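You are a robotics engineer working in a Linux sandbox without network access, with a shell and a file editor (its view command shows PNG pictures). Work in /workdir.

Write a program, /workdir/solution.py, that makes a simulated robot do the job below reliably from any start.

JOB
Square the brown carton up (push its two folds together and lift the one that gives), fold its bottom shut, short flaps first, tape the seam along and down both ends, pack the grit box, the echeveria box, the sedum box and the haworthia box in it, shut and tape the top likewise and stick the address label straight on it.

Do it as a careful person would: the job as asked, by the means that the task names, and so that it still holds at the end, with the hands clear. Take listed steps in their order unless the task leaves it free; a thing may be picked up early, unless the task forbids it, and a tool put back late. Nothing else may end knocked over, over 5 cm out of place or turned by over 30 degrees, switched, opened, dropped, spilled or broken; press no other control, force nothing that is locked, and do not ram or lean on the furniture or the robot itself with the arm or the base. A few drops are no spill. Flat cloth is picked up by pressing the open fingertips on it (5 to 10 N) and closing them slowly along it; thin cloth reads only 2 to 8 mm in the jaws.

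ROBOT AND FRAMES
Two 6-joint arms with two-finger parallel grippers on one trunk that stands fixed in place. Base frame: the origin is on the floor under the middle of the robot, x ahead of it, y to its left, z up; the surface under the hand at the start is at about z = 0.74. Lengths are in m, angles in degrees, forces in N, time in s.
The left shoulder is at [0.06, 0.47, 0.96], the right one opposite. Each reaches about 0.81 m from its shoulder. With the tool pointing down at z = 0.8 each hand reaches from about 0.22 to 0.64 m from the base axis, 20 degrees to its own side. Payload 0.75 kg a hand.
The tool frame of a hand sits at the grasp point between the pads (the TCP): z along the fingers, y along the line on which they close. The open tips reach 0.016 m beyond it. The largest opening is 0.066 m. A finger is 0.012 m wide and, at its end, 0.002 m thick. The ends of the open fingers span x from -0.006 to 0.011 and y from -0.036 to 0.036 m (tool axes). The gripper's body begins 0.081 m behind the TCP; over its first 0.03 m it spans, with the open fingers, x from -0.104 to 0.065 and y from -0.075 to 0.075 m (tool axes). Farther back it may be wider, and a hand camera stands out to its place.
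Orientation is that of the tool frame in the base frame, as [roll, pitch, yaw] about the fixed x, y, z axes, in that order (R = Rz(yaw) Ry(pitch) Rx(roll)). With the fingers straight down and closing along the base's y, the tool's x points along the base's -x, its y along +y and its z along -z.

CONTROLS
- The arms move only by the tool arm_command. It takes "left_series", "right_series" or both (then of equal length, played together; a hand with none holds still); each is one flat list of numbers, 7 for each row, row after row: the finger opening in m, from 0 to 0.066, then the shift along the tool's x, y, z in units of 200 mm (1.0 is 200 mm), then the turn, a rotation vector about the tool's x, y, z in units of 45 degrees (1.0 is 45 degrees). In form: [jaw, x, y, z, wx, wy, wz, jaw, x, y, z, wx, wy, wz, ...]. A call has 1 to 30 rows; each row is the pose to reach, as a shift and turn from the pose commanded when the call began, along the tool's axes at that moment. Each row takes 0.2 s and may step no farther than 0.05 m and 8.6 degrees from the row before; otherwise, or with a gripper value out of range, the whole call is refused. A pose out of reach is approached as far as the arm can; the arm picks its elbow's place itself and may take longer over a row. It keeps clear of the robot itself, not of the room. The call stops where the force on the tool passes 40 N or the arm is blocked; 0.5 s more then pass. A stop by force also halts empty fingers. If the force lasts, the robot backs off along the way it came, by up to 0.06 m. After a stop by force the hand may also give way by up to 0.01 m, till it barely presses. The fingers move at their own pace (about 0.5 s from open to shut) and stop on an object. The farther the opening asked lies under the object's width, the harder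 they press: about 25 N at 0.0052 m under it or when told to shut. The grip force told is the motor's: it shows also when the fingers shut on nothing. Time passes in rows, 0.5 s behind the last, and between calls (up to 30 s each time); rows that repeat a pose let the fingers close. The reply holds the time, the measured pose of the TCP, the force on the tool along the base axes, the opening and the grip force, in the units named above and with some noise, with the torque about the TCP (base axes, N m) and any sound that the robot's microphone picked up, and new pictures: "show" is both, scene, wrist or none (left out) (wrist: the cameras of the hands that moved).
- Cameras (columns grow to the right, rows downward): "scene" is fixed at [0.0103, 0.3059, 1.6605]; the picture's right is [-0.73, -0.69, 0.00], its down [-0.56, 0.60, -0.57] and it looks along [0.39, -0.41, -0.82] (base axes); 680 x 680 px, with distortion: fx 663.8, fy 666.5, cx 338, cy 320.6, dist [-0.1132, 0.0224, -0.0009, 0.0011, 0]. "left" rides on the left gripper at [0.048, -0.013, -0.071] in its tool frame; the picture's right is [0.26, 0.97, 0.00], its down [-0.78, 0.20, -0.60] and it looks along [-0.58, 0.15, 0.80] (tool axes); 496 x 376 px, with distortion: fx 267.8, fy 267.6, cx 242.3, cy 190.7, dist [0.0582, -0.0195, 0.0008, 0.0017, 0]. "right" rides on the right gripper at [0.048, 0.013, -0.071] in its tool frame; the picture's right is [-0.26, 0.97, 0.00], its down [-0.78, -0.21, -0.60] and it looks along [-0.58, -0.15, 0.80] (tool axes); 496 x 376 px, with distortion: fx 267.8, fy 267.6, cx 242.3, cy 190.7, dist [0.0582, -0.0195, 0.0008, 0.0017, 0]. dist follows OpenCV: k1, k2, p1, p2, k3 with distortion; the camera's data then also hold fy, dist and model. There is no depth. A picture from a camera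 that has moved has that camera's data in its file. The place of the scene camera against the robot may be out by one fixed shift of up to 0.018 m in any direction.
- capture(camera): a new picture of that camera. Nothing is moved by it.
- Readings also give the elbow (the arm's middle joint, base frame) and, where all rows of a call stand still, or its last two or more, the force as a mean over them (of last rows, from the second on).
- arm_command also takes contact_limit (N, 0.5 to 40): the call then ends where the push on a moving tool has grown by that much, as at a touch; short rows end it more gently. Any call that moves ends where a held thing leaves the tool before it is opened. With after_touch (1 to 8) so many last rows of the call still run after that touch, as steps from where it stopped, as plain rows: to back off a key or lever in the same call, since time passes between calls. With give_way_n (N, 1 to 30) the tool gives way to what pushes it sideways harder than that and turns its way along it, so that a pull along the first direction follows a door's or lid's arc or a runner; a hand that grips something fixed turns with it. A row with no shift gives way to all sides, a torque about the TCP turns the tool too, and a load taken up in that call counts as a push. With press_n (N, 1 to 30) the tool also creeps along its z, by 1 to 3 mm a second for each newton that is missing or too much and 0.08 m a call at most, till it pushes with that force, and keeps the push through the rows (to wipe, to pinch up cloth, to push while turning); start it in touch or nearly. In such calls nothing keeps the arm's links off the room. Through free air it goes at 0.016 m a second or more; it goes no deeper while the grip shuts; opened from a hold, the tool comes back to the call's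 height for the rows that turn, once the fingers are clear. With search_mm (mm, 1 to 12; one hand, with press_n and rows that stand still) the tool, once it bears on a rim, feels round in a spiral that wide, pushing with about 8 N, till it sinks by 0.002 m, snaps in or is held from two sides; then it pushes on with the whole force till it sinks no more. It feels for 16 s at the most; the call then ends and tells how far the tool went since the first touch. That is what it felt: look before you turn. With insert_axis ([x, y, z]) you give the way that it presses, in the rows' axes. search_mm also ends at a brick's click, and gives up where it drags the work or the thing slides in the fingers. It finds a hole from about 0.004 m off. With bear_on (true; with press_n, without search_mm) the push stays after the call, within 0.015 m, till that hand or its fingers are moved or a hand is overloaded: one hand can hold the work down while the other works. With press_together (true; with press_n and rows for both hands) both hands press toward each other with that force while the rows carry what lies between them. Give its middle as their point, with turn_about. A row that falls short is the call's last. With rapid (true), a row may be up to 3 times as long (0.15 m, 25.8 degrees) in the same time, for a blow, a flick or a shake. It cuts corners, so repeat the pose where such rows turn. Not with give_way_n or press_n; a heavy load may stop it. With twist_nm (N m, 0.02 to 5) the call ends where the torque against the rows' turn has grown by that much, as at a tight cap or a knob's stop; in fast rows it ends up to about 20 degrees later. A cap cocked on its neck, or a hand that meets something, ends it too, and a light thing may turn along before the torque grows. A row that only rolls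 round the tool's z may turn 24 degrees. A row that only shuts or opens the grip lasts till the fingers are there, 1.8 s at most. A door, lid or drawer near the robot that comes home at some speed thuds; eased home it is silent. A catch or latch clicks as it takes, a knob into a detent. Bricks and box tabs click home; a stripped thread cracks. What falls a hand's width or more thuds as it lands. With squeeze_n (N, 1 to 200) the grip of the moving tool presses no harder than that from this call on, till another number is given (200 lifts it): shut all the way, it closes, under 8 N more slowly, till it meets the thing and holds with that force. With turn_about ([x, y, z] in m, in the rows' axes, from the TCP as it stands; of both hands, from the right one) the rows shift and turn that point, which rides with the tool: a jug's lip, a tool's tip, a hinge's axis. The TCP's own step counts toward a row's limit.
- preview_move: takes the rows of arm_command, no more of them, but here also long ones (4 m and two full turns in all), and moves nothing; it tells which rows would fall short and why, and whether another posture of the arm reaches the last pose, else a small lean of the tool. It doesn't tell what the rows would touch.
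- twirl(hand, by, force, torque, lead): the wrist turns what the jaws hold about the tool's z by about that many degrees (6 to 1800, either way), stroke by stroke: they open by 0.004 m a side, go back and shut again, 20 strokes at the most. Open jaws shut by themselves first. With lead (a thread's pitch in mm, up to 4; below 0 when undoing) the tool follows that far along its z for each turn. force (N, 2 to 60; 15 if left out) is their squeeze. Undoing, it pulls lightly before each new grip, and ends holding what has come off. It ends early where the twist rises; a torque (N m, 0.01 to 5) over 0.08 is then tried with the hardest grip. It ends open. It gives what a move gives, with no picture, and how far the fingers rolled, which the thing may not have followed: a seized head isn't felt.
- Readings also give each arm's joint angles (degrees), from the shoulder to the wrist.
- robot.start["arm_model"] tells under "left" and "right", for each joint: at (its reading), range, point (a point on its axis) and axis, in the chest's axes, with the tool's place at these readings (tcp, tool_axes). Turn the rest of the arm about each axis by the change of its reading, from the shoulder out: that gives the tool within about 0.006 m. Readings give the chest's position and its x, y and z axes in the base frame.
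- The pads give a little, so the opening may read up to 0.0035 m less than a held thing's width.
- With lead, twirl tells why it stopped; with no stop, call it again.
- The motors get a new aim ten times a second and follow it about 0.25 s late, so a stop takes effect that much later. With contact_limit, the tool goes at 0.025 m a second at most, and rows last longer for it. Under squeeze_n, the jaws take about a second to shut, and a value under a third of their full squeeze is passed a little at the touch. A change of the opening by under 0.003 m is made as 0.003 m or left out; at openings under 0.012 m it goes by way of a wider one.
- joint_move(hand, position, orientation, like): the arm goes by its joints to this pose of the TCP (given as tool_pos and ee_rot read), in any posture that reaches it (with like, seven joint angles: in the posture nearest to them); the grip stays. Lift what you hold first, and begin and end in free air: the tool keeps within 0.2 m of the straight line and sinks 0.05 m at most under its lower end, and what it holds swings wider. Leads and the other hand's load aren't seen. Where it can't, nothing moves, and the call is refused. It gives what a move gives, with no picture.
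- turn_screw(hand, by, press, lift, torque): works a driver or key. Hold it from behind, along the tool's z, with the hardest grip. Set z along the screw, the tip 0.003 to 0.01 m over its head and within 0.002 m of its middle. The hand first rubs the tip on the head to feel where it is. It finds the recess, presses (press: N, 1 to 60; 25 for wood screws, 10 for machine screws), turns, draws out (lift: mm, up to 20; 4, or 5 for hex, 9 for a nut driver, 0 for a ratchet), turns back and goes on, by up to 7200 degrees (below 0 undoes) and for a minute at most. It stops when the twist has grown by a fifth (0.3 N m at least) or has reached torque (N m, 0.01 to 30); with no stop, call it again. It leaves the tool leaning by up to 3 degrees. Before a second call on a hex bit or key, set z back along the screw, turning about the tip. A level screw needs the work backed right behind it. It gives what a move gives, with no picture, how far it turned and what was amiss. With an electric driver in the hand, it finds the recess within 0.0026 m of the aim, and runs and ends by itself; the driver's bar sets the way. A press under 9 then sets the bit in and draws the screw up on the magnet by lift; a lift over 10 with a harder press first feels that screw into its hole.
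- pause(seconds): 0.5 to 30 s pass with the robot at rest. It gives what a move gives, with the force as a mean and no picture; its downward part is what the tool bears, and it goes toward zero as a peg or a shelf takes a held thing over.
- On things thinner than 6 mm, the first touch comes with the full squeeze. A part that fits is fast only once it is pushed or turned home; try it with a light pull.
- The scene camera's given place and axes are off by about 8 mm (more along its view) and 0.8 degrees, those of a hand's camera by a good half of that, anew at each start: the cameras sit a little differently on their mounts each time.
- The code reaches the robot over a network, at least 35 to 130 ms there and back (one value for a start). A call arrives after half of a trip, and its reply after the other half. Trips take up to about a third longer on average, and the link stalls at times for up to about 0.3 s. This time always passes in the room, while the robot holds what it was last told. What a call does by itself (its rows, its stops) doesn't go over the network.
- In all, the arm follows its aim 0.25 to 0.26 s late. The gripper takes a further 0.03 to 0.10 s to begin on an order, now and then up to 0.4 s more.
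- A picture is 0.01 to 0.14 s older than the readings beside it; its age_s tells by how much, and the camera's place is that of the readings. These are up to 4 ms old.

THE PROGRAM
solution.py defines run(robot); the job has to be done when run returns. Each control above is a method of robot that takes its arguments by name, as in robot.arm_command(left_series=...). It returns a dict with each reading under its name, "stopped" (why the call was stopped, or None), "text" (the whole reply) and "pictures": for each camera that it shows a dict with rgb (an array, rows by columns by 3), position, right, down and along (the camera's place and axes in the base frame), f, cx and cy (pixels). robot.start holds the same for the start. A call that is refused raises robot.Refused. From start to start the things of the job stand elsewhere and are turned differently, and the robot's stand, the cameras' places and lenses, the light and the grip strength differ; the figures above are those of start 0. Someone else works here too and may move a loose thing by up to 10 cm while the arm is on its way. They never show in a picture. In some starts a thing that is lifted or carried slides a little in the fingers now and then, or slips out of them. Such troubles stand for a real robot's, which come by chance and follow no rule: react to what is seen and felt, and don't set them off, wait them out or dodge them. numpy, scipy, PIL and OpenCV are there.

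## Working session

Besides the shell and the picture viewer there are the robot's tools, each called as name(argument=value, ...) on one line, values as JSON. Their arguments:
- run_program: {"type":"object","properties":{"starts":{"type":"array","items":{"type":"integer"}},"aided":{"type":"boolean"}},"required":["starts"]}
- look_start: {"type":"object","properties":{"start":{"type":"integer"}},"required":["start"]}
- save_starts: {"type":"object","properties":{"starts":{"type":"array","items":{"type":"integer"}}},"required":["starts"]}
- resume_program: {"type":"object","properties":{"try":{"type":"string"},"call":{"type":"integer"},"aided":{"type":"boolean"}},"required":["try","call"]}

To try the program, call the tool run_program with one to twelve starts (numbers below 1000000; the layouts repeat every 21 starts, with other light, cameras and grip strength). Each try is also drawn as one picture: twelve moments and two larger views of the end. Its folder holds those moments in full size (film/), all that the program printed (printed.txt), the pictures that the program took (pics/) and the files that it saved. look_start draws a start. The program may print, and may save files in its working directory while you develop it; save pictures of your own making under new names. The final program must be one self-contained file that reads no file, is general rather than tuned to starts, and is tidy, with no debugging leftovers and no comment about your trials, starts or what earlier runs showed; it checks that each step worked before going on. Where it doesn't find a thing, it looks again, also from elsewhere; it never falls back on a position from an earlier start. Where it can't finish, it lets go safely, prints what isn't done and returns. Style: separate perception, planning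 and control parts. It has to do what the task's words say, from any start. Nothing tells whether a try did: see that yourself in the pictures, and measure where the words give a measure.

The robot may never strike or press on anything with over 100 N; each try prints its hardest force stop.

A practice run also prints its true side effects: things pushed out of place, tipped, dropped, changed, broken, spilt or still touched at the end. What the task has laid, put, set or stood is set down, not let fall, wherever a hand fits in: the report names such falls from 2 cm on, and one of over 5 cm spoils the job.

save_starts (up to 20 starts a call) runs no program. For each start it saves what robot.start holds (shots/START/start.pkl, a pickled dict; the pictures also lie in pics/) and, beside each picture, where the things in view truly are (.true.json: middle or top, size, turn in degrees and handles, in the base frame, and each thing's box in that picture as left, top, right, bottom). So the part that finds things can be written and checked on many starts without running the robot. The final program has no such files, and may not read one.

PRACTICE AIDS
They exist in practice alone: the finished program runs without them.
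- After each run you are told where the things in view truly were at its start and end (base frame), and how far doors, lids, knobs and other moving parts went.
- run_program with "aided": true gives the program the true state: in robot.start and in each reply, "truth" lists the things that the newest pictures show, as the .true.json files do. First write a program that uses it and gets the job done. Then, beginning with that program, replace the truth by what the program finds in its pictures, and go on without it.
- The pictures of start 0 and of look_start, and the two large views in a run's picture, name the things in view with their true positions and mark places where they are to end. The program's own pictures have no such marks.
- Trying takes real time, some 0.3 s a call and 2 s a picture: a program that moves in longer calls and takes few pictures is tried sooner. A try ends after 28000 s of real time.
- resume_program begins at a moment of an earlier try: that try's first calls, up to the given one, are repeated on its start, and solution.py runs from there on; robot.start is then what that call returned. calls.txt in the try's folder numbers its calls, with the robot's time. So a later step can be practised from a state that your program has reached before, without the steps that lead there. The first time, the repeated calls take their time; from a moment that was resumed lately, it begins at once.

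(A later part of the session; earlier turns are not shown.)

```bash
cd /workdir && cat src/2d_finding.py src/2b_things.py; cat src/2c_matching.py
```

```text
# ----------------------------------------------------------------------------
# Perception: finding the things
#
# Each finder returns the thing and its sureness, which is over 1 where it truly shows.
# ----------------------------------------------------------------------------

def find_table(views):
    """The table, by its near, left and right edges."""
    def edge(steps, points):
        shown = seen_mean(view.sample(likeness(view, "table"), points) for view in views)
        return steps[np.argmax(np.cumsum(np.percentile(shown, 70, axis=1) - 0.35))]

    xs, ys = np.arange(0.4, 0.15, -0.005), np.arange(0.2, 0.9, 0.005)
    near = edge(xs, grid_points(xs, np.linspace(-0.6, 0.3, 60), [TABLE]).reshape(len(xs), -1, 3))
    left, right = (side * edge(ys, grid_points(side * ys, np.linspace(0.36, 0.66, 30), [TABLE])
                               [:, [1, 0, 2]].reshape(len(ys), -1, 3)) for side in (1, -1))
    return Block(vec(near + 0.35, (left + right) / 2, TABLE - 0.5), np.eye(3),
                 vec(0.7, left - right, 1))


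def fit_top(views, size, poses, weights=1.0):
    """The pose near one of these at which a block's top face shows best, and its contrast."""
    pose = poses[np.argmax(edge_contrast(views, size, poses, 0.005) * weights)]
    for reach in (0.003, 0.0015):
        pose = climb(lambda pose: edge_contrast(views, size, pose, reach)[0], pose,
                     (reach, reach, 1000 * reach), 2)
    return pose, edge_contrast(views, size, pose, 0.003, 0.2)[0]


def find_box(views, poses, colour, size):
    """Glare may bleach a box, so white counts a little for every colour."""
    inside = Block(size[2] * 0.55 * UP, np.eye(3), size * vec(0.75, 0.6, 0.6)).lattice(0.03)
    body = Block(size[2] / 2 * UP, np.eye(3), size - 0.006).lattice(0.03)

    def fit(poses, shares):
        near = facing(views, standing_at(poses[0], size).centre)
        solid = 1 - colour_share(near, "table", poses, body)
        pose, contrast = fit_top(near, size, poses, (shares + 0.5) * solid ** 2)
        shown = {c: colour_share(near, c, pose, body)[0] for c in BOX_COLOURS.values()}
        rival = max(shown[c] for c in shown if c not in (colour, "white"))
        lead = (0.14 if colour == "white" else shown[colour]) - rival
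        return standing_at(pose, size), contrast / 0.39 * np.clip(1 + 4 * lead, 0.3, 1.15), lead

    shares = colour_share(views, colour, poses, inside) + colour_share(views, "white", poses, inside) / 4
    return max((fit(*peak) for peak in peaks(poses, shares, 4)),
               key=lambda found: min(found[1], 1.3) + found[2])[:2]


def find_label(views, poses, height):
    """The white label at this height; on its dark feeder, its y points away from its free end."""
    white = grid_points((-0.027, 0.027), (-0.044, -0.01, 0.025), [height])
    dark = grid_points((-0.048, 0.048), (0, 0.035, 0.07), [height])
    shares = colour_share(views, "white", poses, white) - sum(
        colour_share(views, colour, poses, dark) for colour in ("white", "table"))
    poses, shares = leading(poses, shares, 1500)
    views = facing(views, vec(*poses[0][:2], TABLE + height))
    pose, contrast = fit_top(views, vec(*LABEL[:2], height), poses, np.maximum(shares, 0) + 0.1)
    return Block(vec(*pose[:2], TABLE + height), rz(pose[2]), LABEL), contrast / 0.38


class CardCover:
    """How well a set of blocks covers the card, bare, taped or bleached, that some views show.
    Pixels count most where only the bare table could be behind the card."""

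    def __init__(self, views, table, others):
        self.views, self.weights, self.evidence = views, [], []
        top = table.corners()[table.corners()[:, 2] > table.centre[2]]
        for view in views:
            bare = silhouette(view, [top]) > silhouette(view, [block.corners() for block in others])
            card = np.maximum(likeness(view, "card"), 0.55 * np.maximum(
                likeness(view, "orange"), likeness(view, "bleached")))
            self.weights.append(np.float32(np.where(bare, 1, 0.35) * view.free))
            self.evidence.append(self.weights[-1] * np.nan_to_num(
                1.3 * card - 0.7 * likeness(view, "table") - np.where(bare, 0.3, 0.45)).astype(np.float32))

    def masks(self, blocks):
        solids = [block.corners() for block in blocks]
        return [silhouette(view, solids) for view in self.views]

    def score(self, blocks):
        return sum(map(total, self.evidence, self.masks(blocks)))

    def sureness(self, blocks):
        return self.score(blocks) / (0.45 * sum(map(total, self.weights, self.masks(blocks))) + 1000)


def find_flat(views, poses, cover_of):
    inside = grid_points(np.linspace(-0.17, 0.17, 5), np.linspace(-0.11, 0.11, 4), [FLAT[2]])
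    starts = leading(poses, colour_share(views, "card", poses, inside), 20)[0]
    cover = cover_of(facing(views, vec(*starts[0][:2], TABLE)))
    x, y, yaw = best_of(lambda pose: cover.score([standing_at(pose, FLAT)]), starts, (0.008, 0.008, 3))
    flat = standing_at((x, y, wrap(yaw + 80, 180) - 80), FLAT)
    return flat, cover.sureness([flat])


def find_carton(cover, carton, rigid=False):
    """The opened carton, within a hand's width of where it is thought to be.
    Its flaps are taken to stand as they are thought to, unless the views speak against it."""
    def shaped(values):
        return replace(carton, pose=values[:3], skew=values[3], flaps=tuple(np.minimum(values[4:], 90)))

    def score(values):
        return cover.score(shaped(values).plates()) - 6 * np.abs(values[4:] - carton.flaps).sum()

    views, shape = cover.views, np.r_[carton.skew, carton.flaps]
    centred = replace(carton, pose=np.zeros(3)).plates()
    inside = np.vstack([plate.lattice(0.12) for plate in centred]) * vec(0.9, 0.9, 1) - TABLE * UP
    poses = poses_round(carton.pose, 0.12, 0.015, carton.pose[2] + np.arange(-30, 31, 10))
    poses = [carton.pose, *leading(poses, colour_share(views, "card", poses, inside), 20)[0]]
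    values = np.r_[best_of(lambda pose: score(np.r_[pose, shape]), poses, (0.006, 0.006, 3)), shape]
    if not rigid:
        for k in range(4, 8):
            values = max((np.r_[values[:k], angle, values[k + 1:]]
                          for angle in (values[k], *range(-60, 91, 15))), key=score)
        values = climb(score, values, (0.006, 0.006, 3, 4, 8, 8, 8, 8))
    return shaped(values), cover.sureness(shaped(values).plates())


def tape_share(views, rim, end=0, depths=(0.024, 0.032, 0.04, 0.046)):
    """The share of the seam, or of these depths on an end wall, where some view shows
    both edges of the tape. None if too little of it shows."""
    across = np.linspace(-0.04, 0.04, 21)
    spots = (grid_points([end * (LENGTH + CARD) / 2], across, -vec(*depths)) if end else
             grid_points(np.linspace(-0.095, 0.095, 12), across, [CARD]))
    spots = rim.centre + spots[np.argsort(spots[:, 1], kind="stable")].reshape(21, -1, 3) @ rim.R.T
    edges = np.full(spots.shape[1], math.nan)
    for view in views:
        if unit(view.p - spots[10, 0]) @ rim.way(end, 0, not end) > 0.2:
            colours = view.sample(view.colours, spots)
            steps = np.sqrt((colours[2:] - colours[:-2]) ** 2 @ vec(1, 1, 0.6))
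            edges = np.fmax(edges, np.fmin(steps[:7].max(0), steps[-7:].max(0)))
    shown = edges[np.isfinite(edges)]
    return float(np.mean(shown > 0.075)) if 2 * len(shown) >= len(edges) else None


def box_share(views, name, place):
    """How much of a box's top shows in its colour, in the view that shows it best."""
    top = place.at(0, 0, place.size[2] / 2) + grid_points(
        np.linspace(-0.03, 0.03, 7), np.linspace(-0.016, 0.016, 5), [0]) @ place.R.T
    return max(np.nan_to_num(view.sample(np.maximum(likeness(view, BOX_COLOURS[name]),
                                                    likeness(view, "white")), top)).mean()
               for view in views)


def fit_gun(views, model, starts, steps):
    """The gun of the model whose red and orange parts best cover such pixels."""
    evidence = [[np.nan_to_num(likeness(view, colour) - 0.4) for colour in ("red", "orange")]
                for view in views]

    def masks(gun, view):
        hub, handle, *tape = (gun.centre + part @ gun.R.T
                              for part in (GUN_HUB, GUN_HANDLE, GUN_ROLL, *GUN_TAPE))
        red = silhouette(view, [handle, hub] if (view.p - hub[0]) @ gun.R[:, 2] > 0 else [handle])
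        return red, cv2.subtract(silhouette(view, tape), red)

    def score(values):
        return sum(sum(map(total, images, masks(model(values), view)))
                   for images, view in zip(evidence, views))

    values = best_of(score, starts, steps)
    area = sum(np.count_nonzero(sum(masks(model(values), view)) & view.free) for view in views)
    return model(values), score(values) / (0.25 * area + 200)


def find_gun(views, poses):
    red = np.vstack([grid_points(np.linspace(-0.145, -0.045, 5), [-0.017], [0.04]),
                     vec(0.037, 0.009, 0.053) + 0.026 * RING[::6]])
    start = poses[np.argmax(colour_share(views, "red", poses, red))]
    return fit_gun(facing(views, vec(*start[:2], TABLE + GUN[2]), 4),
                   lambda pose: standing_at(pose, GUN), [start], (0.006, 0.006, 4))


def find_held_gun(views, tool, held):
    """The gun in the tool's axes; between flat fingers it can only shift, and droop.
    Since it is known to be there, a third of the usual likeness will do."""
    def model(values):
        R = held.R @ ry(values[3])
        shift = np.clip(values[:3], (-0.04, -0.005, -0.05), (0.04, 0.005, 0.05))
        centre = held.at(*shift) + (held.R - R) @ vec(0.07, 0, 0)
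        return Block(tool.p + tool.R @ centre, tool.R @ R, GUN)

    starts = [vec(0, 0, -0.116 * sin(droop), droop) for droop in range(-15, 16, 5)]
    gun, sureness = fit_gun(views, model, starts, (0.004, 0.003, 0.004, 3))
    return Block((gun.centre - tool.p) @ tool.R, tool.R.T @ gun.R, GUN), 3 * sureness


class Scene:
    """What is known of the table and of the things on it."""
    GRIDS = {"flat": (0.015, 180, 7.5), "gun": (0.012, 360, 7.5), "label": (0.008, 360, 10)}

    def __init__(self):
        self.table = None
        self.things = {}
        self.carton = None

    def blocks(self, *without):
        blocks = [block for name, block in self.things.items() if name not in without]
        if "label" in self.things and "feeder" not in without:
            blocks.append(feeder_of(self.things["label"]))
        if self.carton and "carton" not in without:
            blocks += self.carton.plates()
        return blocks

    def cover(self, views):
        return CardCover(views, self.table, BACKDROP + self.blocks("flat", "carton"))

    def search(self, name, views, poses):
        if name == "flat":
            return find_flat(views, poses, self.cover)
        if name == "gun":
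            return find_gun(views, poses)
        if name == "label":
            return find_label(views, poses, FEEDER[2])
        size = self.things[name].size if name in self.things else BOX_SIZES[name]
        return find_box(views, poses, BOX_COLOURS[name], size)

    def find(self, name, views, reach=None):
        """Search the free table for a thing, or only so far round its last place."""
        step, period, turn = self.GRIDS.get(name, (0.008, 180, 15))
        centre = self.things[name].centre if reach else vec(0.5, -0.15)
        places = poses_round(centre, reach or 0.68, step, [TABLE - 0.1])
        places = places[(self.table.distance(places) < 0) & (places[:, 0] < 0.72)]
        for block in self.blocks(name, "feeder" if name == "label" else name):
            places = places[block.distance(places * vec(1, 1, 0) + block.centre[2] * UP) > 0.012]
        yaws = np.arange(0, period, turn)
        poses = np.c_[np.repeat(places[:, :2], len(yaws), 0), np.tile(yaws, len(places))]
        block, sureness = self.search(name, views, poses) if len(poses) else (None, 0)
        if sureness > 1:
            self.things[name] = block
        return sureness > 1

    def refit(self, name, views):
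        """The thing close to its known place, and its sureness."""
        known = self.things[name]
        return self.search(name, views, poses_round(known.centre, 0.012, 0.004,
                                                    known.yaw + np.arange(-12, 13, 6)))

    def uncluttered(self, views):
        """The views without the carton, which may hide other things."""
        solids = [plate.corners() for plate in self.carton.plates()] if self.carton else []
        return [view.without(silhouette(view, solids) > 0) for view in views]

    def update(self, views):
        """Search anew for what no longer shows where it was."""
        views = self.uncluttered(views)
        for name, known in self.things.items():
            shown = sum(np.isfinite(view.sample(view.colours, known.corners())[:, 0]) for view in views)
            if shown.min() > 0 and name != "flat":
                block, sureness = self.refit(name, views)
                if sureness < 1.1:
                    self.find(name, views, 0.13)
                elif not is_near(pose_of(block), pose_of(known), 0.005, 5):
                    self.things[name] = block
# ----------------------------------------------------------------------------
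# Perception: the things of the job
# ----------------------------------------------------------------------------

LENGTH, WIDTH, HEIGHT, FLAP, CARD = 0.22, 0.15, 0.096, 0.075, 0.0035
BOX_SIZES = {"grit": vec(0.075, 0.045, 0.032), "echeveria": vec(0.085, 0.05, 0.04),
             "sedum": vec(0.085, 0.05, 0.04), "haworthia": vec(0.085, 0.05, 0.04)}
BOX_COLOURS = {"grit": "white", "echeveria": "green", "sedum": "yellow", "haworthia": "pink"}
FLAT = vec(LENGTH + WIDTH, HEIGHT + 2 * FLAP, 0.009)
FEEDER, LABEL = vec(0.12, 0.118, 0.075), vec(0.07, 0.1, 0)
GUN, ROLLER, GUN_GRIP = vec(0.307, 0.125, 0.058), vec(0.1415, -0.0505, 0), vec(-0.046, -0.017, -0.002)
RING = np.array([(cos(a), sin(a), 0) for a in range(0, 360, 12)])
GUN_ROLL = np.vstack([vec(0.037, 0.0092, z) + 0.054 * RING for z in (-0.023, 0.024)])
GUN_TAPE = [np.vstack([ROLLER + z * UP + 0.0125 * RING for z in (-0.023, 0.024)]),
            np.array([(x, y, z) for x, y in ((0.131, -0.056), (0.085, 0.0335)) for z in (-0.023, 0.024)])]
GUN_HUB = vec(0.037, 0.0092, 0.024) + 0.0362 * RING
GUN_HANDLE = np.vstack([Block(vec(-0.0853, -0.017, -0.0014), np.eye(3),
                              vec(0.1265, 0.013, 0.03) + 0.006 * axis).corners()
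                        for axis in np.eye(3)])
BACKDROP = [Block(vec(0.89, -0.18, 0.86), ry(28), vec(0.2, 0.52, 0.38)),
            Block(vec(1.05, 0, TABLE + 0.6), np.eye(3), vec(0.2, 2, 1.2))]
RIGHT, FAR, LEFT, NEAR = range(4)


def standing_at(pose, size):
    """The block that stands on the table at a pose of x, y and yaw."""
    return Block(vec(pose[0], pose[1], TABLE + size[2] / 2), rz(pose[2]), size)


def pose_of(block):
    return vec(block.centre[0], block.centre[1], block.yaw)


def is_near(a, b, shift, turn):
    return norm(a[:2] - b[:2]) < shift and abs(wrap(a[2] - b[2])) < turn


def feeder_of(label):
    return standing_at((*label.at(0, 0.0335, 0)[:2], label.yaw), FEEDER)


def gun_blocks(gun):
    """The gun's handle, nose and roll."""
    parts = [((-0.085, -0.017), 0, (0.137, 0.022)), ((0.09, -0.035), 0, (0.13, 0.055))]
    parts += [((0.037, 0.009), turn, (0.106, 0.03)) for turn in range(0, 180, 30)]
    return [Block(gun.at(*at, 0), gun.R @ rz(turn), vec(*size, GUN[2])) for at, turn, size in parts]


@dataclass(frozen=True)
class Carton:
    """The opened carton: "lying" with a mouth toward the robot, "bottom up" or "upright"."""
    stance: str
    pose: np.ndarray                    # x, y and yaw of its middle
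    skew: float = 0.0                   # how far its end walls are from square
    flaps: tuple = (0, 0, 0, 0)         # how far each flap round the mouth leans in

    @property
    def depth(self):
        return HEIGHT + (0.001 if self.stance == "upright" else FLAP)

    @property
    def is_shut(self):
        """A long flap lies flat by itself only under tape, whose sheen may hide the other one."""
        return max(self.flaps[FAR], self.flaps[NEAR]) > 75

    @cached_property
    def rim(self):
        """The middle of the mouth, with x along the long walls and z out of the mouth."""
        x, y, yaw = self.pose
        if self.stance != "lying":
            return Block(vec(x, y, TABLE + self.depth), rz(yaw), np.zeros(3))
        R = rz(yaw) @ rx(90)
        middle = vec(x, y, TABLE + 0.003 + WIDTH / 2 * cos(self.skew))
        return Block(middle + R[:, 2] * HEIGHT / 2, R, np.zeros(3))

    def with_flaps(self, angles):
        return replace(self, flaps=tuple(angles.get(side, self.flaps[side]) for side in range(4)))

    def plates(self):
        """The walls, the flaps round the mouth, and the floor if there is one."""
        walls, flaps = [], []
        if self.stance == "upright":
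            walls.append(standing_at(self.pose, vec(LENGTH, WIDTH, 2 * CARD)))
        for side, lean in enumerate(self.flaps):
            short = side in (RIGHT, LEFT)
            axes = self.rim.R @ rz(90 * side + self.skew * short)
            out = self.rim.R @ rz(90 * side + self.skew * (not short))[:, 0]
            hinge = self.rim.centre + out * (LENGTH if short else WIDTH) / 2
            span = WIDTH if short else LENGTH
            walls.append(Block(hinge - axes[:, 2] * self.depth / 2, axes,
                               vec(CARD, span + CARD, self.depth)))
            axes = axes @ ry(-lean)
            flaps.append(Block(hinge + axes[:, 2] * FLAP / 2, axes, vec(CARD, span - CARD, FLAP)))
        return walls + flaps
# ----------------------------------------------------------------------------
# Perception: matching shapes to pictures
# ----------------------------------------------------------------------------

# A colour is a stretch in the plane of View.colours, from its pale to its deep end, and a width.
COLOURS = {"table": ((-0.06, -0.13), (-0.11, -0.27), 0.06),
           "card": ((0.06, -0.27), (0.34, -0.5), 0.08),
           "bleached": ((0.0, 0.0), (0.04, -0.3), 0.06),
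           "white": ((0.0, 0.0), (0.05, -0.12), 0.05),
           "green": ((-0.17, -0.38), (-0.32, -0.64), 0.06),
           "yellow": ((0.01, -0.4), (0.17, -1.2), 0.085),
           "pink": ((0.13, 0.02), (0.5, -0.03), 0.08),
           "red": ((0.65, -0.08), (1.3, -0.25), 0.22),
           "orange": ((0.33, -0.62), (0.6, -1.05), 0.14)}


def likeness(view, colour):
    """How well each pixel has the colour, from 0 to 1; NaN where it is hidden."""
    if colour not in view.maps:
        pale, deep, width = COLOURS[colour]
        along = np.float32(deep) - np.float32(pale)
        off = view.colours[..., :2] - np.float32(pale)
        off -= np.clip(off @ along / (along @ along), 0, 1)[..., None] * along
        view.maps[colour] = 1 / (1 + ((off ** 2).sum(-1) / width ** 2) ** 2)
        if colour == "bleached":
            view.maps[colour] *= view.rgb[..., 0] > 244
        if colour == "white":
            brightness = view.colours[..., 2]
            table = np.median(np.r_[brightness[likeness(view, "table") > 0.5], 5])
            view.maps[colour] *= np.clip((brightness - min(table, 5.25)) / 0.2, 0, 1)
    return view.maps[colour]


def placed(poses, points):
    """The points of a shape for each pose of x, y and yaw on the table."""
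    poses = np.reshape(poses, (-1, 1, 3))
    flat = (poses[..., 0] + 1j * poses[..., 1]
            + np.exp(1j * np.radians(poses[..., 2])) * (points[:, 0] + 1j * points[:, 1]))
    return np.stack([flat.real, flat.imag, np.broadcast_to(TABLE + points[:, 2], flat.shape)], -1)


def seen_mean(samples, unseen=0.0):
    """The mean over the views that show each point, drawn to 0 where few do."""
    total = count = 0
    for values in samples:
        total, count = total + np.nan_to_num(values), count + np.isfinite(values)
    return np.where(count, total / (count + 0.3), unseen)


def colour_share(views, colour, poses, points):
    """For each pose, the share of the points that show in the colour."""
    points = placed(poses, points)
    return seen_mean(view.sample(likeness(view, colour), points) for view in views).mean(-1)


def edge_contrast(views, size, poses, reach, wary=0.7):
    """For each pose, how clearly the edges on all four sides of a block show, from 0 to 1.
    Edges that have the table on their inner side count for less, by the share `wary`."""
    half = vec(size[0], size[1], 0) / 2
    rim, out = np.array([(rz(turn) @ vec(1, t, 0) * half, rz(turn)[:, 0] * reach)
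                         for turn in (0, 90, 180, 270)
                         for t in np.linspace(-0.8, 0.8, 6)]).transpose(1, 0, 2)
    top = [placed(poses, rim + size[2] * UP + side * out) for side in (-1, 1)]
    foot = [placed(poses, rim + shift) for shift in (reach * UP, out)]

    def contrast(view, inner, outer):
        step = view.sample(view.colours, inner) - view.sample(view.colours, outer)
        step = np.sqrt(step ** 2 @ np.float32([1, 1, 0.6]))
        return step / (step + 0.2) * (1 - wary * view.sample(likeness(view, "table"), inner))

    def contrasts():
        for view in views:
            yield contrast(view, *top)
            if size[2] < 0.05:
                faced = (unit(view.p - foot[1]) * (top[1] - top[0])).sum(-1) > 0.4 * reach
                yield np.where(faced, contrast(view, *foot), math.nan)

    sides = seen_mean(contrasts(), 0.27).reshape(len(top[0]), 4, -1).mean(-1)
    return np.sqrt(sides + 0.02).mean(-1) ** 2


def silhouette(view, solids):
    """The pixels that convex solids cover, each given by its corners."""
    mask = np.zeros(view.free.shape, np.uint8)
    for corners in solids:
        depth = ((corners - view.p) @ view.R[2] - 0.015)[:, None]
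        ahead = depth[:, 0] > 0
        if ahead.any():
            if not ahead.all():
                a, b, da, db = corners[ahead, None], corners[~ahead], depth[ahead, None], depth[~ahead]
                corners = np.vstack([a[:, 0], *(a + (b - a) * da / (da - db))])
            cv2.fillConvexPoly(mask, cv2.convexHull(np.int32(16 * view.project(corners))), 1, shift=4)
    return mask


def total(image, mask):
    return cv2.mean(image, mask)[0] * cv2.countNonZero(mask)


def climb(score, start, steps, halvings=4):
    """The values near `start` with the highest score, by a pattern search."""
    best = np.array(start, float)
    height = score(best)
    for moves in (np.diag(steps) / 2 ** k for k in range(halvings + 1)):
        for _ in range(12):
            before = best
            for move in moves:
                for trial in (best + move, best - move):
                    if (value := score(trial)) > height:
                        best, height = trial, value
                        break
            if best is before:
                break
            while (value := score(2 * best - before)) > height:
                before, best, height = best, 2 * best - before, value
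    return best


def best_of(score, starts, steps):
    return climb(score, max(starts, key=score), steps)


def poses_round(centre, reach, step, yaws):
    offsets = np.arange(-round(reach / step), round(reach / step) + 1) * step
    return grid_points(centre[0] + offsets, centre[1] + offsets, yaws)


def leading(poses, scores, count):
    order = np.argsort(-scores)[:count]
    return poses[order], scores[order]


def peaks(poses, scores, count):
    """The best poses, with their scores, round each of a few places that lie apart."""
    while count and len(poses):
        near = np.linalg.norm(poses[:, :2] - poses[np.argmax(scores), :2], axis=1) < 0.05
        yield leading(poses[near], scores[near], 1000)
        poses, scores, count = poses[~near], scores[~near], count - 1


def facing(views, point, count=8):
    """The views that show the point from nearest."""
    shown = [view for view in views if np.isfinite(view.sample(view.colours, point[None])).all()]
    return sorted(shown, key=lambda view: norm(view.p - point) / view.K[0, 0])[:count] or views
```

```bash
cd /workdir && ls runs/075_start19 runs/075_start19/film | head -50; nproc; free -g
```

```text
runs/075_start19:
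calls.txt
film
film.png
log.txt
pics
printed.txt
solution.py
st.pkl
views.pkl

runs/075_start19/film:
00_0s.png
01_884s.png
02_1006s.png
03_1063s.png
04_1118s.png
05_1156s.png
06_1184s.png
07_1205s.png
08_1253s.png
09_1263s.png
10_1279s.png
11_1303s.png
2
               total        used        free      shared  buff/cache   available
Mem:               3           0           3           0           0           3
Swap:              0           0           0
```

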